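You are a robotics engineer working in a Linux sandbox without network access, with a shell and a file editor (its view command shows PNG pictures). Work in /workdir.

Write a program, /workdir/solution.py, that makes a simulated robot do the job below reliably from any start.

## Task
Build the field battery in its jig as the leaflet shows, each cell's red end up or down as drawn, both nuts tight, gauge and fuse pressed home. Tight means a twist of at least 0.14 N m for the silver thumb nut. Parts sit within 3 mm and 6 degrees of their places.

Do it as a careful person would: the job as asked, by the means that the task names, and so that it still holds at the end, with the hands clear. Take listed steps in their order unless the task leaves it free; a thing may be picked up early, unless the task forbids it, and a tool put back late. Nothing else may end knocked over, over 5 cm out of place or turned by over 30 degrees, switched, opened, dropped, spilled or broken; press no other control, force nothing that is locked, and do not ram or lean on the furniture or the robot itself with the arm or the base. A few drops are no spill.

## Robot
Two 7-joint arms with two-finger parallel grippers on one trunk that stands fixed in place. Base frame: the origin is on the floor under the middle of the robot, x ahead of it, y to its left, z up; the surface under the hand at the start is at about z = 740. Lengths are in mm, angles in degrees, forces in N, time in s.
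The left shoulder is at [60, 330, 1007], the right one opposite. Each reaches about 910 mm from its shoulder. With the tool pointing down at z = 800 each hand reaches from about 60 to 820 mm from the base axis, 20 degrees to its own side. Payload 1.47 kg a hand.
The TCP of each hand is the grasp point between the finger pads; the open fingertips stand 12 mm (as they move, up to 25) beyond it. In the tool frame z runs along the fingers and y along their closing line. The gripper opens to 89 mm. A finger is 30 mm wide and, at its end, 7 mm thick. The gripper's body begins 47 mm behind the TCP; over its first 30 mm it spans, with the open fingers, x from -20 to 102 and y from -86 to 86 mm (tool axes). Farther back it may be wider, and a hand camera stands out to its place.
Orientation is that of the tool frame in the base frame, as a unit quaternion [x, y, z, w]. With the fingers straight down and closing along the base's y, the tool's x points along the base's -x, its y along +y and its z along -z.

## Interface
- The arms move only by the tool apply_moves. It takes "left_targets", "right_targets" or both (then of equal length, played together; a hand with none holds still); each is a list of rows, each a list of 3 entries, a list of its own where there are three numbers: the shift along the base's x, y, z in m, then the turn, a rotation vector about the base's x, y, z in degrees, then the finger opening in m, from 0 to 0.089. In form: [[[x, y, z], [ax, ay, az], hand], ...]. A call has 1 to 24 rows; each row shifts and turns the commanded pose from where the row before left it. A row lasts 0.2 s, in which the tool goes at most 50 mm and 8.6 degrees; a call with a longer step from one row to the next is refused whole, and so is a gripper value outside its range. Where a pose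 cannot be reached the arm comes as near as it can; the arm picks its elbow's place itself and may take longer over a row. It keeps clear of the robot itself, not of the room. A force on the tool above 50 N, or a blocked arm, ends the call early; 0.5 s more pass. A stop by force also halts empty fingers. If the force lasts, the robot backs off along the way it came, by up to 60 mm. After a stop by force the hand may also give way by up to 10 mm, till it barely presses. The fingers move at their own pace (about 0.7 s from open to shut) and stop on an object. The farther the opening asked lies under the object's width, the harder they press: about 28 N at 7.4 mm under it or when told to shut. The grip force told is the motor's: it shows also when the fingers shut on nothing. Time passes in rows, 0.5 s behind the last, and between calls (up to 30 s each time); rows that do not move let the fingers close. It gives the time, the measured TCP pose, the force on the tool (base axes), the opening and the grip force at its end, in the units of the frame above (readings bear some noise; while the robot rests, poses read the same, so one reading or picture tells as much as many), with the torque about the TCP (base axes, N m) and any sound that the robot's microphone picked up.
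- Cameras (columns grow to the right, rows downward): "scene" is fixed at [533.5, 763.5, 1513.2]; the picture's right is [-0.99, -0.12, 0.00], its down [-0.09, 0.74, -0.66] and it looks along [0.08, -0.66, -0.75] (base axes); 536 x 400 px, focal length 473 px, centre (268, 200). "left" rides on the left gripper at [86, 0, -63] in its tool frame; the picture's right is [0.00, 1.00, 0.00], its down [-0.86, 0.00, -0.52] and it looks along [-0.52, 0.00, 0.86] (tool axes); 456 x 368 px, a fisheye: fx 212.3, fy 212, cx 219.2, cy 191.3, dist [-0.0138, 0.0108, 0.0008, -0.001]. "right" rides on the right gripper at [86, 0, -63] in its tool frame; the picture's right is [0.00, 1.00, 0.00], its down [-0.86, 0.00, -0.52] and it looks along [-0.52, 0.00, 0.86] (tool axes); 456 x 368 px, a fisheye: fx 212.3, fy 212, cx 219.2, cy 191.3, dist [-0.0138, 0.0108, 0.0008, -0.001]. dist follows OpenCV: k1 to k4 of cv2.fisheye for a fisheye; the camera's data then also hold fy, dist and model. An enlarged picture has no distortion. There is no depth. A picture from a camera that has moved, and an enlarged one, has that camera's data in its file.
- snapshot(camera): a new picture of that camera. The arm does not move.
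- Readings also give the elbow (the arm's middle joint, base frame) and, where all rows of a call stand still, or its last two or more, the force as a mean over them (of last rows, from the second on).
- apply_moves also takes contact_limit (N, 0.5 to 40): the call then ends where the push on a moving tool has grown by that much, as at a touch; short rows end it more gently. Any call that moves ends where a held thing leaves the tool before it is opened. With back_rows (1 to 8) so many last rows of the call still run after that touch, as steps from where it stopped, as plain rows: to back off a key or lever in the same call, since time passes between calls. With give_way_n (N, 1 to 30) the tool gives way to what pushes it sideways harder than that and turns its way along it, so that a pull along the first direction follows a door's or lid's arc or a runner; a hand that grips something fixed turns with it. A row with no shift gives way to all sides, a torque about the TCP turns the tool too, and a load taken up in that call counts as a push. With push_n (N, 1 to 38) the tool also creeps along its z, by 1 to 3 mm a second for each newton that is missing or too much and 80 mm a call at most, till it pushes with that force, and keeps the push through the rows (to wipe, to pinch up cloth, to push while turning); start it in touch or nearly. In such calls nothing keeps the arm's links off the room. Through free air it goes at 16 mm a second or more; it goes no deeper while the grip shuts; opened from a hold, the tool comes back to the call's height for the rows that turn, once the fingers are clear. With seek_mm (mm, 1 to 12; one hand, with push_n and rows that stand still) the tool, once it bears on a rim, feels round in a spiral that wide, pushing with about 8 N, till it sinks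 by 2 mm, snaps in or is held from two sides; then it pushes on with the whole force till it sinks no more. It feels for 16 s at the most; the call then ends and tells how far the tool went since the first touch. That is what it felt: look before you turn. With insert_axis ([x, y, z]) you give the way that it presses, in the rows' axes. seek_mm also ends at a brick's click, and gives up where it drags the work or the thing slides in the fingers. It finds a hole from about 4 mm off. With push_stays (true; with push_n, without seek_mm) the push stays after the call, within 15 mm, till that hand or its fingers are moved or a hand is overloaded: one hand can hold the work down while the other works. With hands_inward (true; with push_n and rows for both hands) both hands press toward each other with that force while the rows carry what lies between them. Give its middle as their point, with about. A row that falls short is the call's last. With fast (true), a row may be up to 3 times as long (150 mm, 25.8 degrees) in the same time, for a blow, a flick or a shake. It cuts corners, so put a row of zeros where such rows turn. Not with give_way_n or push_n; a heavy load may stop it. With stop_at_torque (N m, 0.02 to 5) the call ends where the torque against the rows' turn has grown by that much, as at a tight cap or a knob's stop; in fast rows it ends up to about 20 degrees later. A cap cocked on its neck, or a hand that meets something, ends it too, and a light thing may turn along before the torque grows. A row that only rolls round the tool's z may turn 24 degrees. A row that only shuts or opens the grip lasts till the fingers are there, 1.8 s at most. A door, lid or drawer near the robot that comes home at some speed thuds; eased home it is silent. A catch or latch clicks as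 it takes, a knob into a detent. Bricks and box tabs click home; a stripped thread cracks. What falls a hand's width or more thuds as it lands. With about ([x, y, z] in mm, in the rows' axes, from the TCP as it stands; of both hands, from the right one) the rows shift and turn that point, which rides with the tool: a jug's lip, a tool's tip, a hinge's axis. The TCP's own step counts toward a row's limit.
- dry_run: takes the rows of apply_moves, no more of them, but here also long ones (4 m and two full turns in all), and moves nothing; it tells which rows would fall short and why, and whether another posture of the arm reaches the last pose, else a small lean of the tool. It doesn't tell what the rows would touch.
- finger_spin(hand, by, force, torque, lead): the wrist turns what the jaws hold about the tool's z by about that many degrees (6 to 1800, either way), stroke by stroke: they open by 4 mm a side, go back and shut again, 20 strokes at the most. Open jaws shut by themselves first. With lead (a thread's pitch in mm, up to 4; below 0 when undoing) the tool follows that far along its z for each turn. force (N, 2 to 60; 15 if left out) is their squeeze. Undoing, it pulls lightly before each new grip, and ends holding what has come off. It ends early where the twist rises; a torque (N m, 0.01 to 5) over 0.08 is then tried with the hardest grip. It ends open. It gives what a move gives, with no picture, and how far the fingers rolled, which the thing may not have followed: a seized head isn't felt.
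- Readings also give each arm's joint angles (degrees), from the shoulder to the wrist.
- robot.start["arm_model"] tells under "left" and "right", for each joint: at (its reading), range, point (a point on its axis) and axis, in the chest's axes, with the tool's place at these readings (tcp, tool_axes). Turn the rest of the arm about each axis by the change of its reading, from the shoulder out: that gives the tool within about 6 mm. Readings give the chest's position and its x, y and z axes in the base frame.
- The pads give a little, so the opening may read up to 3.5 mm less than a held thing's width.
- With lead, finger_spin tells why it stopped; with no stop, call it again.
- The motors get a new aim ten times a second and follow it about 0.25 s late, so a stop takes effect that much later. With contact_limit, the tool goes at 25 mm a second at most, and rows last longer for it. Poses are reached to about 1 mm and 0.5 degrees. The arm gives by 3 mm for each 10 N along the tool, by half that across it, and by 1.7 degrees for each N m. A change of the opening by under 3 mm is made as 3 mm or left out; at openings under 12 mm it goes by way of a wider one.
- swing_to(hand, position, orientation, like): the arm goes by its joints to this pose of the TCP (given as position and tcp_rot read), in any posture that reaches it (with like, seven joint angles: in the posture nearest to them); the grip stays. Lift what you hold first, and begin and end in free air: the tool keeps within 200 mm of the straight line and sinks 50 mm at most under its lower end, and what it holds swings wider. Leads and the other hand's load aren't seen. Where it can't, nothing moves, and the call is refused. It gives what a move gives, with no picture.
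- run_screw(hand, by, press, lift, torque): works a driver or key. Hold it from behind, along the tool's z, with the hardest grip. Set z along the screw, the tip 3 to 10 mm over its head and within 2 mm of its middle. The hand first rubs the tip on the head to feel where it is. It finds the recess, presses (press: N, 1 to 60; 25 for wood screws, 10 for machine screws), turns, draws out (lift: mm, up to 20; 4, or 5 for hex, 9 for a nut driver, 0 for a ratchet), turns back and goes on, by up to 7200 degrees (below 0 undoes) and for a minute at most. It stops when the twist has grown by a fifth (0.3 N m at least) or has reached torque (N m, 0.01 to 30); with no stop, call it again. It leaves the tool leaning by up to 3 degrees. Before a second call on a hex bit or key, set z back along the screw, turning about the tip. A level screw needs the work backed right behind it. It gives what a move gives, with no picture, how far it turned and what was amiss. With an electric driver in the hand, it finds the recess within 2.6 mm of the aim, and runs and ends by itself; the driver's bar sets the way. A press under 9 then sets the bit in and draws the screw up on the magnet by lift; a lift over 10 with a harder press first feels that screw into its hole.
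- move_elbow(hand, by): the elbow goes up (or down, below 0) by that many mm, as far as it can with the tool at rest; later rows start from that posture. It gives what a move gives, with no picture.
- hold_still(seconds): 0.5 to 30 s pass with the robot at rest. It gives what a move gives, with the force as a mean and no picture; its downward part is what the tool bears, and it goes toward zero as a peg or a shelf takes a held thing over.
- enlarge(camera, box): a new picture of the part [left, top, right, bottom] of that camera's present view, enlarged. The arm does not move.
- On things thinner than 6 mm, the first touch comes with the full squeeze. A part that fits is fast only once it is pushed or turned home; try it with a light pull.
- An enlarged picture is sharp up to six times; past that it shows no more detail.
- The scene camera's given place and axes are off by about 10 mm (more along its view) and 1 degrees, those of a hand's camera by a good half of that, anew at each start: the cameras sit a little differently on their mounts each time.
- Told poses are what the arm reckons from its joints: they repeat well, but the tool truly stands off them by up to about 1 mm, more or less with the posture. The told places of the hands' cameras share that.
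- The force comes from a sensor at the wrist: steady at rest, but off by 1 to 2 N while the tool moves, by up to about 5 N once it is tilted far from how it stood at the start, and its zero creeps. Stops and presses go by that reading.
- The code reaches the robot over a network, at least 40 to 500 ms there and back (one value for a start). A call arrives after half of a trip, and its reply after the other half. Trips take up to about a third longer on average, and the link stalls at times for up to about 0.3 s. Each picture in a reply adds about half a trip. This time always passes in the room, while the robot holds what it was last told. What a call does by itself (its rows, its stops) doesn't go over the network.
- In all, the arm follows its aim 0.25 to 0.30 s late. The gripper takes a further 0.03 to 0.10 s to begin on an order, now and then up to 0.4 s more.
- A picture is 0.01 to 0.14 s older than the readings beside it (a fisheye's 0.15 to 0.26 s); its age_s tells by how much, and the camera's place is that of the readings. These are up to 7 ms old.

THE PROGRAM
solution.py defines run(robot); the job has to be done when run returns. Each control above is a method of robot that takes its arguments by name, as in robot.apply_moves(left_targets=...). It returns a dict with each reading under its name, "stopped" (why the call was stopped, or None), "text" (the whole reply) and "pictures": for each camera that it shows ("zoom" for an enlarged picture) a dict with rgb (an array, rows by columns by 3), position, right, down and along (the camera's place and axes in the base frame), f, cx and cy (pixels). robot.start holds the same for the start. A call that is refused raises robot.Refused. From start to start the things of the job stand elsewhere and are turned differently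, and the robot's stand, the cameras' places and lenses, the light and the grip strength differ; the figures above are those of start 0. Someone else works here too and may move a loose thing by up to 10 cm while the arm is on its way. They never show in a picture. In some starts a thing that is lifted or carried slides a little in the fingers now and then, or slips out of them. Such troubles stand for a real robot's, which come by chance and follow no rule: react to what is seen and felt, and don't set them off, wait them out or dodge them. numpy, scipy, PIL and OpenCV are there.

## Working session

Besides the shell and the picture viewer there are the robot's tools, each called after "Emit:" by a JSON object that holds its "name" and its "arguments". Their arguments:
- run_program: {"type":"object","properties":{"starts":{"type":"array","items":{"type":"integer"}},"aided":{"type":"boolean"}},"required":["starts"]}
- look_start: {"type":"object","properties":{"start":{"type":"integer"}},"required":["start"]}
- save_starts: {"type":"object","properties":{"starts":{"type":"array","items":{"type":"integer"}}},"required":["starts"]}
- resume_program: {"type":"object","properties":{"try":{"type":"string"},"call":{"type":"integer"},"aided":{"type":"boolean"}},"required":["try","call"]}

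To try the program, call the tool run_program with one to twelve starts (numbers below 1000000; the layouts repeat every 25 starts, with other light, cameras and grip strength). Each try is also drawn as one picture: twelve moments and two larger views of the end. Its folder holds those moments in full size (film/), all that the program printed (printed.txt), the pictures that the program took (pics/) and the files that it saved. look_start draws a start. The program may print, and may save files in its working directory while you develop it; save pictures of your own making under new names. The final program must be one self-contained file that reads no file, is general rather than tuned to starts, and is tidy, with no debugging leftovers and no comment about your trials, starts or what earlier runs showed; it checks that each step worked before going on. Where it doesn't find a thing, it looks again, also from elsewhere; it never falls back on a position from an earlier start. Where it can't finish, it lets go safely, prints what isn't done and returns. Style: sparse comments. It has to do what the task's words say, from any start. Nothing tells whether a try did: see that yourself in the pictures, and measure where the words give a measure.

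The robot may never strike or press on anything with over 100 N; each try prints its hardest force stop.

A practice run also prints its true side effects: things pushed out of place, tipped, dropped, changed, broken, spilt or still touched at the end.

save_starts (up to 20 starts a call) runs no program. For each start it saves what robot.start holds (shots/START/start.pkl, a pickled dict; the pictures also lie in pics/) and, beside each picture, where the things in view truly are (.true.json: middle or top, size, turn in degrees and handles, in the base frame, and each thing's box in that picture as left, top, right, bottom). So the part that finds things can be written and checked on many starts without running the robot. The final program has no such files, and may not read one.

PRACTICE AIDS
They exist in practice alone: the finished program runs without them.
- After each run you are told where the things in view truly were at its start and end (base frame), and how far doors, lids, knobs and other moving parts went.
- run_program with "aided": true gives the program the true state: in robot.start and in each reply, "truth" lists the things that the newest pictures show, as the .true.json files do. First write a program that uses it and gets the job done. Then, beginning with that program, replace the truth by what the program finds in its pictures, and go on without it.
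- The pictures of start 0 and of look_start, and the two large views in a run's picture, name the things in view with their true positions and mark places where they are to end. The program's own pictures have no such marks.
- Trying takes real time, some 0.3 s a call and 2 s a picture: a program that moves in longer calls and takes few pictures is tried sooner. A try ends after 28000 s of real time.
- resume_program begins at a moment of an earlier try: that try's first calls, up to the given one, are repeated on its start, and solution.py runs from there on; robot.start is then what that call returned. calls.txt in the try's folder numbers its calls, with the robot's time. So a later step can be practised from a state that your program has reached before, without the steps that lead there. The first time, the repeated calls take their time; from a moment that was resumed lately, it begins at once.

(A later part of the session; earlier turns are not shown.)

View /workdir/v/z.png

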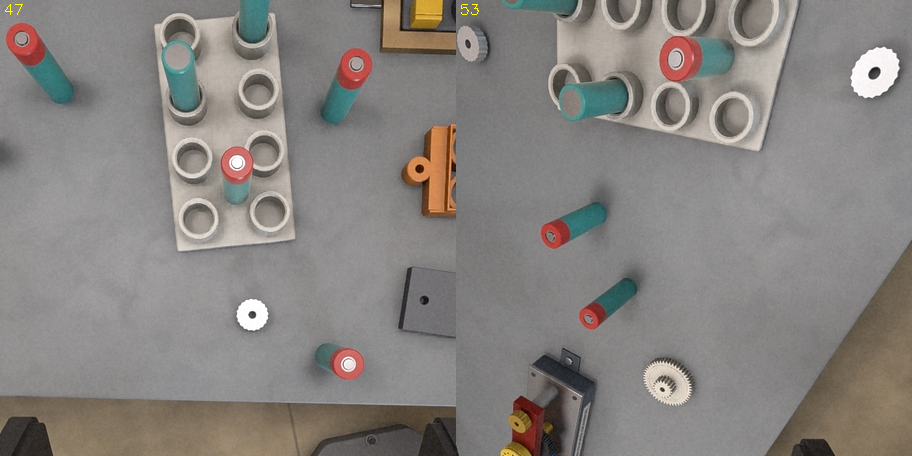

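```bash
cd /workdir && wc -l src/*.py && cat mk.sh sub.py && cat src/a_geom.py src/b_view.py
```

```text
   80 src/a_geom.py
  208 src/b_view.py
  216 src/c_parts.py
  242 src/d_arm.py
  373 src/e_find.py
  204 src/f_plan.py
  229 src/g_bench.py
  184 src/h_hand.py
  113 src/i_nuts.py
  291 src/j_job.py
 2140 total
#!/bin/bash
cd /workdir; cat src/*.py "$@" > solution.py
A,B,P,D,E,F,G,H='src/a_geom.py src/b_view.py src/c_parts.py src/d_arm.py src/e_find.py src/f_plan.py src/g_bench.py src/h_hand.py'.split(); I,J='src/i_nuts.py','src/j_job.py'
def sub(f,a,b):
    s=open(f).read(); assert s.count(a)==1,(f,s.count(a),a); open(f,'w').write(s.replace(a,b))
def cut(f,a,b,new):
    "replace from the start of a up to the start of b"
    s=open(f).read(); i=s.index(a); j=s.index(b,i+1) if b else len(s); open(f,'w').write(s[:i]+new+s[j:])
from contextlib import suppress
from copy import copy
from functools import cache, cached_property, partial
from itertools import cycle

import cv2
import numpy as np
from scipy.spatial.transform import Rotation

X, Y, Z = np.eye(3)


# ---------------------------------------------------------------- geometry

def rot(v):
    return Rotation.from_rotvec(np.radians(v)).as_matrix()


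def rotvec(R):
    return np.degrees(Rotation.from_matrix(R).as_rotvec())


def unit(v):
    v = np.asarray(v, float)
    return v / np.maximum(np.linalg.norm(v, axis=-1, keepdims=True), 1e-9)


def norm(v):
    return float(np.linalg.norm(v))


def wrap(angle, period=360):
    return (angle + period / 2) % period - period / 2


def azimuth(v):
    return float(np.degrees(np.arctan2(v[1], v[0])))


def between(a, b):
    return float(np.degrees(np.arccos(np.clip(unit(a) @ unit(b), -1, 1))))


class Pose:
    def __init__(self, p=(0, 0, 0), R=None):
        self.p = np.array(p, float)
        self.R = np.eye(3) if R is None else np.array(R, float)

    def __matmul__(self, other):
        if isinstance(other, Pose):
            return Pose(self.p + self.R @ other.p, self.R @ other.R)
        return np.asarray(other, float) @ self.R.T + self.p

    @property
    def inv(self):
        return Pose(-self.R.T @ self.p, self.R.T)

    @property
    def yaw(self):
        return azimuth(self.R[:, 0])

    def shifted(self, d):
        return Pose(self.p + d, self.R)

    def nudged(self, v):
        """Moved by six numbers (mm, degrees) in its own axes."""
        return self @ Pose(v[:3], rot(v[3:6]))

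    def __repr__(self):
        return f"{np.round(self.p, 1).tolist()} {np.round(rotvec(self.R), 1).tolist()}"


def flat(x, y, z, yaw=0.0):
    return Pose([x, y, z], rot([0, 0, yaw]))


def tool(p, yaw=0.0, tilt=0.0):
    """Fingers down, camera on the side `yaw`; tilt swings the fingers toward the camera's side."""
    return Pose(p, rot([0, 0, yaw]) @ rot([0, -tilt, 0]) @ np.diag([1.0, -1, -1]))


# ---------------------------------------------------------------- pictures

HUES = {"red": (0, 11, 0.5), "orange": (21, 8, 0.55), "yellow": (49, 9, 0.5), "green": (130, 24, 0.22),
        "teal": (175, 16, 0.3), "blue": (220, 16, 0.3), "pink": (347, 10, 0.22)}


class View:
    """A picture, the pose of its camera, and the fingers that hide a part of it."""

    def __init__(self, pic, pose, fingers):
        self.rgb, self.pose, self.fingers = pic["rgb"], pose, fingers
        self.f = np.array([pic["f"], pic.get("fy", pic["f"])], float)
        self.c = np.array([pic["cx"], pic["cy"]], float) - 0.5
        self.dist = pic["dist"] if pic.get("model") == "fisheye" else None
        self.grey = np.full(3, 110.0)

    @cached_property
    def tone(self):
        return cv2.GaussianBlur(np.log(self.rgb.astype(np.float32) + 25), (0, 0), 0.7)

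    @cached_property
    def colours(self):
        """How well each pixel fits each colour (0 to 1), judged against the table's grey."""
        rgb = cv2.GaussianBlur(self.rgb.astype(np.float32), (0, 0), 0.8) / self.grey.astype(np.float32)
        hue, sat, val = cv2.split(cv2.cvtColor(rgb, cv2.COLOR_RGB2HSV))

        def above(x, a, b):
            return np.clip((x - a) / (b - a), 0, 1).astype(np.float32)

        maps = {name: above(abs(wrap(hue - h)), spread + 4, spread - 2) * above(sat, s - 0.06, s + 0.06) * above(val, 0.12, 0.22)
                for name, (h, spread, s) in HUES.items()}
        maps["cell"] = np.maximum(maps["red"], maps["teal"])
        maps["grey"] = above(sat, 0.3, 0.15)
        maps["black"] = above(val, 1.3, 0.4) * above(sat * val, 0.25, 0.15)
        maps["bright"] = above(val, 1.0, 1.5) * above(sat, 0.35, 0.2)
        return maps

    def bend(self, th):
        return 1 + sum(k * th ** (2 * i + 2) for i, k in enumerate(self.dist))

    def project(self, points):
        q = self.pose.inv @ points
        if self.dist is None:
            return self.c + self.f * q[..., :2] / np.maximum(q[..., 2:], 1e-3)
        r = np.maximum(np.linalg.norm(q[..., :2], axis=-1, keepdims=True), 1e-9)
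        th = np.arctan2(r, q[..., 2:])
        return self.c + self.f * q[..., :2] * th * self.bend(th) / r

    def inside(self, uv, margin=2):
        h, w = self.rgb.shape[:2]
        return np.all((uv >= margin) & (uv <= np.array([w, h]) - 1 - margin), -1)

    def unhidden(self, points, covers=()):
        eye, free = self.pose.p, np.ones(len(points), bool)
        for cover in [*covers, *self.fingers]:
            if free.any():
                back = cover.pose.inv
                free[free] = ~cover.kind.shape.hides(back @ points[free], back @ eye)
        return free

    def uncovered(self, covers):
        """A map that is 0 where the covers or the fingers fill the picture."""
        free = np.ones(self.rgb.shape[:2], np.uint8)
        for cover in [*covers, *self.fingers]:
            for solid in cover.kind.shape.solids:
                points = cover.pose @ solid
                points = points[(self.pose.inv @ points)[:, 2] > 15]
                if len(points) > 2:
                    cv2.fillConvexPoly(free, cv2.convexHull(self.project(points).clip(-9999, 9999).astype(np.int32)), 0)
        return free

    def sample(self, image, uv):
        uv = np.asarray(uv, np.float32)
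        n = uv.size // 2
        grid = np.resize(uv.reshape(-1, 2), (n // 1024 + 1, 1024, 2))
        out = cv2.remap(image, grid, None, cv2.INTER_LINEAR, borderMode=cv2.BORDER_REPLICATE)
        return out.reshape((-1,) + image.shape[2:])[:n].reshape(uv.shape[:-1] + image.shape[2:])


class Shape:
    """Edges to look for, and the boxes and upright tubes that hide them."""

    def __init__(self, step=2.0):
        self.step = step
        self.points, self.tangents = np.zeros((0, 3)), np.zeros((0, 3))
        self.boxes, self.tubes, self.barrels = [], [], []

    def add(self, points, tangents):
        self.points = np.r_[self.points, points]
        self.tangents = np.r_[self.tangents, np.broadcast_to(tangents, np.shape(points))]
        return self

    def line(self, a, b):
        a, b = np.array(a, float), np.array(b, float)
        n = max(1, int(norm(b - a) / self.step))
        return self.add(a + (b - a) * ((np.arange(n) + 0.9) / (n + 0.8))[:, None], unit(b - a))

    def rect(self, x, y, z, lx, ly):
        c = [[x + i * lx / 2, y + j * ly / 2, z] for i, j in ((1, 1), (-1, 1), (-1, -1), (1, -1))]
        for k in range(4):
            self.line(c[k - 1], c[k])
        return self

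    def circle(self, x, y, z, r):
        n = max(12, int(2 * np.pi * r / self.step))
        a = np.arange(n) * 2 * np.pi / n
        return self.add(np.c_[x + r * np.cos(a), y + r * np.sin(a), z + 0 * a], np.c_[-np.sin(a), np.cos(a), 0 * a])

    def solid(self, x, y, lx, ly, z0, z1):
        self.boxes.append(([x - lx / 2, y - ly / 2, z0], [x + lx / 2, y + ly / 2, z1]))
        return self

    def box(self, x, y, lx, ly, z0, z1, foot=True):
        self.rect(x, y, z1, lx, ly).solid(x, y, lx, ly, z0, z1)
        if foot:
            self.rect(x, y, z0, lx, ly)
        for i in (-0.5, 0.5):
            for j in (-0.5, 0.5):
                self.line([x + i * lx, y + j * ly, z0], [x + i * lx, y + j * ly, z1])
        return self

    def tube(self, x, y, r, z0, z1, bore=0.0, sides=True):
        self.tubes.append((x, y, r, z0, z1, bore))
        if sides:
            self.barrels.append((x, y, r, z0, z1))
        return self

    def edges(self, eye):
        """Edge points and tangents, with the outlines of round parts as seen from `eye`."""
        P, T = [self.points], [self.tangents]
        for x, y, r, z0, z1 in self.barrels:
            d = eye[:2] - [x, y]
            n = max(1, int((z1 - z0) / self.step))
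            z = z0 + (z1 - z0) * (np.arange(n) + 0.9) / (n + 0.8)
            for sign in (-1, 1):
                a = np.arctan2(d[1], d[0]) + sign * np.arccos(min(1.0, r / max(norm(d), 1e-6)))
                P.append(np.c_[x + r * np.cos(a) + 0 * z, y + r * np.sin(a) + 0 * z, z])
                T.append(np.tile(Z, (n, 1)))
        return np.concatenate(P), np.concatenate(T)

    @cached_property
    def solids(self):
        """Points spread over each solid part."""
        def span(a, b):
            return np.linspace(a, b, int((b - a) / max(5.0, 1.5 * self.step)) + 2)

        parts = [np.stack(np.meshgrid(*map(span, lo, hi)), -1).reshape(-1, 3) for lo, hi in self.boxes]
        for x, y, r, z0, z1, _ in self.tubes:
            a, z = np.meshgrid(np.arange(16) * np.pi / 8, span(z0, z1))
            parts.append(np.stack([x + r * np.cos(a), y + r * np.sin(a), z], -1).reshape(-1, 3))
        return parts

    def hides(self, P, eye, shrink=0.15):
        d = eye - P
        d = np.where(abs(d) < 1e-6, 1e-6, d)
        hidden = np.zeros(len(P), bool)
        for lo, hi in self.boxes:
            a, b = (np.array(lo) + shrink - P) / d, (np.array(hi) - shrink - P) / d
            hidden |= np.minimum(a, b).max(1).clip(0) < np.maximum(a, b).min(1).clip(None, 1)
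        for x, y, r, z0, z1, bore in self.tubes:
            a, b = (z0 + shrink - P[:, 2]) / d[:, 2], (z1 - shrink - P[:, 2]) / d[:, 2]
            t0, t1 = np.minimum(a, b).clip(0), np.maximum(a, b).clip(None, 1)
            o, e = P[:, :2] - [x, y], d[:, :2]
            tn = np.clip(-(o * e).sum(1) / (e * e).sum(1), t0, np.maximum(t0, t1))
            near, r0, r1 = (np.linalg.norm(o + e * t[:, None], axis=1) for t in (tn, t0, t1))
            hidden |= (t0 < t1) & (near < r - shrink) & (np.maximum(r0, r1) > bore + shrink * (bore > 0))
        return hidden


def visible_edges(view, thing, covers=()):
    """The thing's edge points that the view can see, with their pixels and picture normals."""
    cam, shape, pose = view.pose, thing.kind.shape, thing.pose
    eye = pose.inv @ cam.p
    P, T = shape.edges(eye)
    world = pose @ P
    uv = view.project(world)
    along = view.project(pose @ (P + 0.1 * T)) - uv
    length = np.linalg.norm(along, axis=1)
    depth = (cam.inv @ world)[:, 2]
    ok = view.inside(uv, 3) & (depth > 20) & (length > 0.012 * view.f[0] / np.linalg.norm(world - cam.p, axis=1))
    ok[ok] = ~shape.hides(P[ok], eye)
    ok[ok] = view.unhidden(world[ok], [c for c in covers if c is not thing])
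    along = unit(along[ok])
    return P[ok], uv[ok], np.c_[-along[:, 1], along[:, 0]]


def edge_profile(view, uv, normal, reach):
    """Edge strength along each normal, in half pixels from -reach to reach."""
    s = np.arange(-2 * reach - 2, 2 * reach + 3) / 2
    side = np.c_[normal[:, 1], -normal[:, 0]]
    line = uv[:, None] + normal[:, None] * s[:, None]
    tone = sum(view.sample(view.tone, line + k * side[:, None]) for k in (-1.5, 0, 1.5)) / 3
    return s[1:-1], np.linalg.norm(tone[:, 2:] - tone[:, :-2], axis=-1)


def match_edges(view, uv, normal, reach, least=0.02):
    """Offset of the likeliest edge from each pixel, and a weight (0 where there is none)."""
    s, g = edge_profile(view, uv, normal, reach)
    mid = g[:, 1:-1]
    peak = (mid >= g[:, :-2]) & (mid > g[:, 2:]) & (mid > least)
    merit = np.where(peak, np.sqrt(mid) * np.exp(-0.5 * (s[1:-1] / (0.6 * reach)) ** 2), 0)
    k, i = merit.argmax(1), np.arange(len(uv))
    a, b, c = g[i, k], g[i, k + 1], g[i, k + 2]
    offset = s[k + 1] + 0.25 * (a - c) / np.minimum(a - 2 * b + c, -1e-6)
    found = merit[i, k] > 0
    return np.where(found, offset, 0), np.where(found, np.minimum(1, b / 0.1), 0)
```

```bash
cd /workdir && cat src/c_parts.py src/d_arm.py
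```

```text
# ---------------------------------------------------------------- the parts

TABLE = 740.0
STUD = 86.0
CUPS = [(36.0 * i, 31.0 * j) for i in (-1.5, -0.5, 0.5, 1.5) for j in (0.5, -0.5)]
UPRIGHT, OVERTURNED = np.eye(3), rot([180, 0, 0])
ON_SIDE, ON_END = rot([90, 0, 0]), rot([0, 90, 0])


class Kind:
    """A part in its own axes: z up and from 0, as it sits in the battery (a cell with its red end up).

    `rests` are the attitudes it is worked from; one that has `sides` may also fall on these or on its top.
    """

    def __init__(self, name, shape, size, colour=None, turns=2, marks=(), rests=(UPRIGHT,), patch=None, sides=()):
        self.name, self.shape, self.size, self.colour = name, shape, np.array(size, float), colour
        self.turns, self.marks, self.rests, self.sides = turns, marks, rests, sides
        self.falls = (*sides, OVERTURNED) if sides else ()
        self.middle = Z * size[2] / 2
        self.patch = np.array(patch or (self.middle, size), float)
        self.low, self.high = (np.array([f(s, 0) for s in shape.solids]) for f in (np.min, np.max))
        self.cloud = np.concatenate(shape.solids)

    def resting(self, rest, x, y, yaw, level=TABLE):
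        R = rot([0, 0, yaw]) @ rest
        return Pose(np.array([x, y, level + abs(R[2]) @ self.size / 2]) - R @ self.middle, R)

    @cached_property
    def core(self):
        """Points spread through the coloured patch."""
        return self.patch[0] + 0.8 * self.patch[1] * np.random.default_rng(0).uniform(-0.5, 0.5, (60, 3))

    def likenesses(self):
        return [flat(0, 0, 0, 360 * i / self.turns) for i in range(self.turns)]


def jig_kind():
    s = Shape().rect(0, 0, 7.1, 199, 61).rect(0, 0, 7.1, 226, 84).solid(0, 0, 226, 84, 0, 7)
    for x, y in CUPS:
        s.circle(x, y, 21, 13.1).circle(x, y, 21, 9.35).circle(x, y, 8.3, 6.25).tube(x, y, 13.1, 8, 21, 9.35, False)
    for x in (-STUD, STUD):
        s.tube(x, 0, 6.85, 8, 59).circle(x, 0, 59, 6.85).tube(x, 0, 2.45, 59, 108).circle(x, 0, 108, 2.0)
    s.solid(-87, -20, 20, 18, 7, 20)
    return Kind("jig", s, (226, 84, 21), marks=[((-86, -20, 20), "yellow")])


def cell_kind():
    s = Shape(1.5).tube(0, 0, 9.05, 0.5, 64.1)
    for z, r in ((0, 7.1), (0.6, 9.08), (52.5, 9.05), (64, 9.1), (64.75, 4.45), (65, 3.1)):
        s.circle(0, 0, z, r)
    marks = []
    for d in (X, Y, -X, -Y):
        marks += [(6.7 * d + 64.1 * Z, "red"), (9.1 * d + 58 * Z, "red"), (3 * d - 0.1 * Z, "grey")]
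        marks += [(9.1 * d + z * Z, "teal") for z in (8, 25, 42)]
    return Kind("cell", s, (18, 18, 65), "cell", 24, marks, (UPRIGHT, OVERTURNED, ON_END))


def frame_kind():
    s = Shape().solid(0, 0, 158, 58, 0, 6)
    for x, y in CUPS:
        s.circle(x, y, 13.2, 13.2).circle(x, y, 13.2, 9.6)
    for x in (-STUD, STUD):
        s.circle(x, 0, 13.2, 2.7).circle(x, 0, 13.2, 8.4).tube(x, 0, 8.4, 0, 13.2, 2.7, False)
    for x, size in ((-54, 27), (54, 27), (0, 63)):
        s.rect(x, 0, 17.2, size, 58).rect(x, 0, 17.2, size - 3, 55)
        for j in (-1, 1):
            s.solid(x, j * 28.25, size, 1.5, 0, 17.2).solid(x + j * (size / 2 - 0.75), 0, 1.5, 58, 0, 17.2)
    return Kind("frame", s, (160, 58, 17.2), "orange", marks=[((x, 0, 13.2), "orange") for x in (-91.5, 91.5)])


def block_kind(colour, length):
    s = Shape(1.5).box(0, 0, length + 0.1, 52.1, 0.3, 13.8).rect(0, 0, 0, length - 6, 46)
    size, sides = (length, 52, 14), (ON_END, ON_END.T)
    marks = [((x, y, 14), colour) for x in (-7, 7) for y in (-16, 16)] + [((0, y, 14), "bright") for y in (-3, 3) if length < 30]
    marks += [((x, y, 0), "bright" if colour == "black" else "grey") for x in (-5, 5) for y in (-16, 16)]
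    if colour == "black":
        return Kind("black block", s, size, "bright", 2, marks, patch=((0, 0, 14), (10, 5, 0)), sides=sides)
    return Kind(colour + " block", s, size, colour, 2, marks, sides=sides)


def lid_kind():
    s = Shape().box(0, 0, 196, 44, 0, 9.1).box(-36, 0, 18, 5.6, 9.1, 17).rect(-36, 0, 17, 16, 3.2)
    for j in (-1, 1):
        s.circle(j * STUD, 0, 9.1, 2.8).box(22, 8 * j, 26.5, 5.3, 9.1, 17.3).rect(22, 8 * j, 17.3, 23.8, 3)
    marks = [((x, y, 17.2), "red") for x in (-42, -36, -30) for y in (-2, 2)]
    return Kind("lid", s, (196, 44, 9.1), "red", 1, marks, patch=((-36, 0, 13), (19, 9, 8)))


def nut_kind():
    s = Shape(1.0).tube(0, 0, 10.7, 2.8, 12, 2.8).tube(0, 0, 6, 0, 2.8, 2.8, False)
    s.circle(0, 0, 2.8, 10.7).circle(0, 0, 12, 10.7)
    s.add(*Shape(0.3).circle(0, 0, 12, 2.8).edges(Z)).add(*Shape(0.5).circle(0, 0, 0, 3.3).circle(0, 0, 0, 6).edges(Z))
    marks = [((0, 0, z), "black") for z in (0, 12)]
    return Kind("nut", s, (21.4, 21.4, 12), "bright", 24, marks, sides=(ON_SIDE, ON_SIDE.T))


def gauge_kind():
    s = Shape(1.0).box(0, 0, 39.7, 25.3, 5.7, 18).rect(-5, 0, 18.2, 24.2, 12.2).circle(14.1, 0, 19, 3.03)
    for y in (-8, 8):
        s.solid(0, y, 22, 2, 0, 6).line([-10, y, 0], [10, y, 0])
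    marks = [((14.1, 0, 19), "bright"), ((-13, 0, 18.2), "black")] + [((x, 0, 5.7), "green") for x in (-14, 0, 14)]
    return Kind("gauge", s, (40, 26, 18), "green", 1, marks, sides=(ON_SIDE, ON_SIDE.T))


def fuse_kind():
    s = Shape(1.0).box(0, 0, 18.8, 4.5, 6.5, 19.4)
    for x in (-4.6, 4.6):
        s.solid(x, 0, 5.4, 0.8, 0, 6.5).line([x - 2.7, 0, 0], [x + 2.7, 0, 0])
        s.line([x - 2.7, 0, 0], [x - 2.7, 0, 6.5]).line([x + 2.7, 0, 0], [x + 2.7, 0, 6.5])
    marks = [((x, y, z), "yellow") for x in (-6, 6) for y in (-3, 3) for z in (10, 17)]
    marks += [((x, y, 2), "grey") for x in (-4.7, 4.7) for y in (-0.5, 0.5)]
    return Kind("fuse", s, (19, 6, 20), "yellow", 2, marks, (ON_SIDE,), ((0, 0, 13), (19, 6, 13)))


def rack_kind():
    s = Shape().box(0, 0, 83, 155, 0, 6)
    for x in (-24, 24):
        for y in (-60, -20, 20, 60):
            s.circle(x, y, 21, 13).circle(x, y, 21, 10.5).tube(x, y, 13, 6, 21, 10.5, False)
    return Kind("rack", s, (83, 155, 6), "bright")


def tray_kind():
    s = Shape().box(0, 0, 60, 100, 0, 4).box(0, 25, 33, 29, 4, 12).box(0, -29, 25, 13, 4, 12)
    return Kind("tray", s, (60, 100, 4), "pink", 1)


JIG, CELL, FRAME, LID, NUT = jig_kind(), cell_kind(), frame_kind(), lid_kind(), nut_kind()
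RED, BLUE, BLACK = block_kind("red", 23), block_kind("blue", 59), block_kind("black", 23)
GAUGE, FUSE, RACK, TRAY = gauge_kind(), fuse_kind(), rack_kind(), tray_kind()
LEAFLET = Kind("leaflet", Shape(8.0).box(0, 1, 420, 2, 0, 297), (420, 2, 297))
COUNTS = {FRAME: 1, LID: 1, BLUE: 1, RED: 1, GAUGE: 1, FUSE: 1, CELL: 8, BLACK: 1, NUT: 2}


class Thing:
    """`propped` if it has come to rest on or against other things; `vouched` if a second look has borne it out."""

    def __init__(self, kind, pose, propped=False):
        self.kind, self.pose, self.propped, self.vouched = kind, pose, propped, False

    @property
    def middle(self):
        return self.pose @ self.kind.middle

    @property
    def extent(self):
        return abs(self.pose.R) @ self.kind.size

    @property
    def levelled(self):
        """Its pose, turned about its middle so that the axis nearest to the vertical stands upright."""
        up = self.pose.R[:, abs(self.pose.R[2]).argmax()]
        up = up * np.sign(up[2])
        return Pose(self.middle, rot(unit(np.cross(up, Z)) * between(up, Z))) @ Pose(-self.middle) @ self.pose

    @property
    def cloud(self):
        return self.pose @ self.kind.cloud

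    @property
    def top(self):
        return self.middle[2] + self.extent[2] / 2

    @property
    def bottom(self):
        k = self.kind
        return self.pose.p[2] + np.minimum(k.low * self.pose.R[2], k.high * self.pose.R[2]).sum(1).min()

    def lies(self, *rests):
        """Whether it is about in one of these attitudes."""
        return any(rest[2] @ self.pose.R[2] > 0.7 for rest in rests)

    def holds(self, points):
        """Which of the points lie inside it."""
        p = self.pose.inv @ points
        return self.kind.shape.hides(p, p + 0.01, 0.5)

    def gap(self, points, far=25.0):
        """Distance from this thing's boxes to the nearest of the points."""
        low, high, p = self.kind.low, self.kind.high, self.pose.inv @ points
        p = p[np.all((p > low.min(0) - far) & (p < high.max(0) + far), 1), None]
        return min(far, np.sqrt((np.maximum(low - p, p - high).clip(0) ** 2).sum(-1).min(initial=far ** 2)))


def tip_depth(opening):
    """How far the fingertips stand beyond the TCP."""
    return np.sqrt(3600 - (opening / 2 - 7) ** 2) - 35


@cache
def hand_kind(opening, whole=True):
    """The gripper (if whole, with its camera and the wrist) as boxes in the tool's axes."""
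    s, w, t = Shape(5.0), opening / 2, tip_depth(opening)
    for j in (-1, 1):
        s.solid(0, j * (w + 3.5), 32, 7, t - 40, t).solid(0, j * (w + 10), 18, 7, t - 46, t - 6)
        s.solid(0, j * (w + 13), 28, 14, t - 56, t - 38).solid(0, j * (w + 24), 28, 22, t - 64, t - 47)
        s.solid(0, j * (w + 32), 28, 28, t - 84, t - 57)
    s.solid(0, 0, 52, 104, -70, -44)
    if whole:
        s.solid(0, 0, 74, 108, -150, -70).solid(-44, 0, 28, 60, -120, -80).solid(0, 0, 92, 92, -290, -150)
        s.solid(94, 0, 40, 44, -92, -58).solid(60, 0, 60, 24, -135, -85)
    return Kind("hand", s, (0, 0, 0))


def fingers_kind(opening):
    """The edges of the fingertips that the hand's camera sees."""
    s, w, t = Shape(1.0), opening / 2, tip_depth(opening)
    for j in (-1, 1):
        s.solid(0, j * (w + 4), 28, 5, t - 38, t - 3)
        s.line([-14.5, j * w, t - 6], [-14.5, j * w, t - 35]).line([-11, j * w, t - 1.4], [13, j * w, t - 1.4])
        s.line([15.9, j * (w + 7), t - 3], [15.9, j * (w + 7), t - 15])
        for z in (t - 2.45, t - 39.8):
            s.line([15.9, j * (w + 3), z], [15.9, j * (w + 6.4), z])
    return Kind("fingers", s, (0, 0, 0))

# ---------------------------------------------------------------- the arms

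OPEN = 89.0
REACH = 642.0
CAMERA = Pose([86.2, 0, -63.1], rot([0, -31.1, 0]) @ rot([0, 0, 90]))


class Trouble(Exception):
    pass


class Refusal(Trouble):
    pass


class Astray(Trouble):
    """A part is not where it should be; `places` are where to look for it."""

    def __init__(self, part, how, *places):
        super().__init__(f"the {part.kind.name} {how}")
        self.kind, self.places = part.kind, [part.middle, *places]


def is_level(pose):
    """Whether the tool points nearly sideways."""
    return between(pose.R[:, 2], -Z) > 75


class Link:
    """Passes calls to the robot and keeps the newest readings."""

    def __init__(self, robot):
        self.robot, self.state = robot, dict(robot.start)

    def call(self, name, **arguments):
        try:
            reply = getattr(self.robot, name)(**arguments)
        except self.robot.Refused as refusal:
            raise Refusal(f"{name} was refused: {refusal}")
        if "left_position" in reply:
            self.state = reply
        return reply


class Arm:
    def __init__(self, link, side):
        self.link, self.side = link, side
        self.sign = 1 if side == "left" else -1
        start = link.robot.start
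        model = start["arm_model"][side]
        chest = Pose(start["chest position"], Rotation.from_matrix(np.array(start["chest axes"]).T).as_matrix())
        self.q_ref = np.array(model["at"])
        self.low, self.high = np.array(model["range"]).T
        self.points, self.axes = chest @ model["point"], unit(np.array(model["axis"]) @ chest.R.T)
        self.tcp_ref = chest @ Pose(model["tcp"], Rotation.from_matrix(np.array(model["tool_axes"]).T).as_matrix())
        self.shoulder = self.points[0]
        self.camera, self.lens = CAMERA, start["pictures"][side]
        self.opening = OPEN
        self.load = None
        self.aim = self.pose

    def reading(self, name):
        return np.array(self.link.state[f"{self.side}_{name}"], float)

    @property
    def pose(self):
        return Pose(self.reading("position"), Rotation.from_quat(self.reading("tcp_rot")).as_matrix())

    @property
    def joints(self):
        return self.reading("joint angles")

    @property
    def width(self):
        return float(self.reading("gripper_width"))

    @property
    def force(self):
        return self.reading("mean force" if self.side + "_mean force" in self.link.state else "wrist_force")

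    def carried(self, pose=None):
        return Thing(self.load.kind, (pose or self.pose) @ self.load.hold.inv)

    def forward(self, q):
        turns = Rotation.from_rotvec(self.axes * np.radians(q - self.q_ref)[:, None]).as_matrix()
        R, t, points, axes = np.eye(3), np.zeros(3), np.empty((7, 3)), np.empty((7, 3))
        for i in range(7):
            points[i], axes[i] = R @ self.points[i] + t, R @ self.axes[i]
            t = t + R @ (self.points[i] - turns[i] @ self.points[i])
            R = R @ turns[i]
        return Pose(t, R) @ self.tcp_ref, points, axes

    def stretch(self, pose):
        """Least distance from the shoulder to the wrist's centre; the arm is straight at 649."""
        s = pose.inv @ self.shoulder + [0, 0, 247]
        return float(np.hypot(np.hypot(s[0], s[1]) - 76, s[2]))

    def attitude(self, pose):
        """The tool's lean from the vertical (a rotation vector), and its twist from camera-outward."""
        lean = unit(np.cross(-Z, pose.R[:, 2])) * between(-Z, pose.R[:, 2])
        return lean, wrap(azimuth(rot(-lean) @ pose.R[:, 0]) - azimuth(pose.p - self.shoulder))

    def within_reach(self, pose):
        return 200 < self.stretch(pose) < REACH and abs(self.attitude(pose)[1]) < 160

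    def wrist(self, q):
        return self.forward(q)[1][5]

    def solve(self, pose, liked):
        q, low, high = liked.copy(), self.low + 10, self.high - 10
        for i in range(40):
            now, points, axes = self.forward(q)
            error = np.r_[(pose.p - now.p) / 300, np.radians(rotvec(pose.R @ now.R.T))]
            if i > 8 and norm(error) < 1e-3:
                return q
            J = np.r_[np.cross(axes, now.p - points).T / 300, axes.T] * (i < 12 or (low < q) & (q < high))
            Ji = J.T @ np.linalg.inv(J @ J.T + 1e-4 * np.eye(6))
            step = np.degrees(Ji @ error) + (i < 8) * 0.4 * (np.eye(7) - Ji @ J) @ (liked - q)
            q = np.clip(q + step * min(1, 25 / max(abs(step).max(), 1e-9)), low, high)
        return None

    def posture(self, pose):
        """Joint angles that reach the pose with the elbow up and the wrist above the fingers, or None."""
        heading = azimuth(pose.p - 247 * pose.R[:, 2] - self.shoulder)
        lean = np.degrees(np.arcsin(np.clip(pose.R[:, 2] @ rot([0, 0, heading]) @ X, -1, 1)))
        twist = self.sign * self.attitude(pose)[1]
        for roll, bend in ((0, 65 - lean), (-120, 70), (120, 70))[:3 if is_level(pose) else 1]:
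            q = self.solve(pose, np.array([-self.sign * heading, 20, 0, 95, roll, bend, twist - roll]))
            if q is not None and self.wrist(q)[2] > pose.p[2]:
                return q
        return None

    def glide(self, a, b):
        """Poses on the way from a to b that never wind the wrist past its end."""
        (lean_a, twist_a), (lean_b, twist_b) = self.attitude(a), self.attitude(b)
        head_a, head_b = azimuth(a.p - self.shoulder), azimuth(b.p - self.shoulder)
        turn = twist_b - twist_a + wrap(head_b - head_a)
        n = int(max(norm(b.p - a.p) / 40, np.hypot(norm(lean_b - lean_a), turn) / 7.5)) + 1
        return [Pose(a.p + s * (b.p - a.p), rot(lean_a + s * (lean_b - lean_a)) @ tool(a.p, head_a + twist_a + s * turn).R)
                for s in np.arange(1, n + 1) / n]

    def rows(self, path, step=45.0, turn=8.4):
        rows, at = [], self.aim
        for goal in path:
            d, w = goal.p - at.p, rotvec(goal.R @ at.R.T)
            n = int(max(norm(d) / step, norm(w) / turn)) + 1
            rows += [[(d / n / 1000).tolist(), (w / n).tolist(), self.opening / 1000]] * n
            at = goal
        return rows

    def still(self, n):
        return [[[0, 0, 0], [0, 0, 0], self.opening / 1000]] * n

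    def play(self, rows, loaded=False, **options):
        """Run the rows and keep track of the commanded pose; a loaded arm does not stand at it."""
        for i in range(0, len(rows), 24):
            reply = self.link.call("apply_moves", **{self.side + "_targets": rows[i:i + 24]}, **options)
            for shift, turn, _ in rows[i:i + 24]:
                self.aim = Pose(self.aim.p + 1000 * np.array(shift), rot(turn) @ self.aim.R)
            if reply["stopped"] or "push_n" in options:
                self.aim = self.pose
                break
            if not loaded:
                off = self.aim.inv @ self.pose
                self.aim = self.aim.nudged(np.r_[off.p, rotvec(off.R)] * (0.25 if self.at(self.aim, 1.5) else 1))
        self.check_grip()
        return reply

    def check_grip(self):
        if self.load:
            part, before = self.carried(), self.load.last_held
            self.load.last_held = part.middle
            if self.width < self.load.width - 3:
                self.load = None
                raise Astray(part, "slipped out of the fingers", before)

    def move(self, *path, step=45.0, rest=0, **options):
        return self.play(self.rows(path, step) + self.still(rest), **options)

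    def at(self, pose, within=3.0):
        return norm(self.pose.p - pose.p) < within and norm(rotvec(self.pose.R @ pose.R.T)) < within

    def grip(self, opening):
        self.opening = float(np.clip(opening, 0, OPEN))
        self.play(self.still(1), loaded=True)

    def close_on(self, width):
        """Grip hard; true if the fingers meet something of that width."""
        self.grip(width - 12)
        self.play(self.still(2), loaded=True)
        return abs(self.width - width + 1) < 3

    def bear_down(self, force, deepest):
        """Push straight down with this force, yielding sideways, then ease off; true if the force came."""
        self.play(self.still(3), loaded=True)
        free, push = self.force, np.zeros(3)
        for _ in range(20):
            if push[2] < force and self.pose.p[2] > deepest:
                self.move(self.aim.shifted([*0.25 * push[:2], -np.clip(0.3 * (force - push[2]), 1, 3)]), rest=3, loaded=True)
                push = self.force - free
                log(f"{self.pose.p[2] - deepest:.1f}:{push[2]:.0f}/{norm(push[:2]):.0f}")
        self.move(self.pose, step=4, rest=2, loaded=True)
        return push[2] >= force

    def is_anchored(self, force):
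        """Try what the fingers hold with a light pull."""
        start = self.pose
        self.move(start, rest=2, loaded=True)
        held = self.move(start.shifted(Z * 2.5 * force), step=0.5, loaded=True, contact_limit=force)["stopped"]
        self.move(start, loaded=True)
        return bool(held)

    def let_go(self, opening):
        self.load = None
        self.grip(opening)

    def swing_way(self, posture):
        """The tool's poses as the joints go straight to this posture."""
        return [self.forward(q)[0] for q in np.linspace(self.joints, posture, 25)]

    def swing(self, pose, posture):
        stages = np.linspace(self.joints, posture, int(abs(posture - self.joints).max() / 150) + 2)[1:-1]
        for goal, q in [(self.forward(q)[0], q) for q in stages] + [(pose, posture)]:
            self.link.call("swing_to", hand=self.side, position=goal.p.tolist(),
                           orientation=Rotation.from_matrix(goal.R).as_quat().tolist(), like=q.tolist())
            self.aim = self.pose
            self.check_grip()

    def view(self, picture):
        return View(picture, self.pose @ self.camera, [Thing(hand_kind(round(self.width + 1), False), self.pose)])

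    def snapshot(self):
        return self.view(self.link.call("snapshot", camera=self.side)["pictures"][self.side])

    def zoom(self, points, margin=6):
        """An enlarged picture that holds these points as far as the camera sees them."""
        h, w = self.lens["rgb"].shape[:2]
        uv = np.clip(self.view(self.lens).project(np.atleast_2d(points)), 20, [w - 20, h - 20])
        middle, half = (uv.min(0) + uv.max(0)) / 2, np.maximum((uv.max(0) - uv.min(0)) / 2 + margin, 35)
        box = np.clip(np.r_[middle - half, middle + half], 0, [w, h, w, h])
        return self.view(self.link.call("enlarge", camera=self.side, box=[int(round(b)) for b in box])["pictures"]["zoom"])
```

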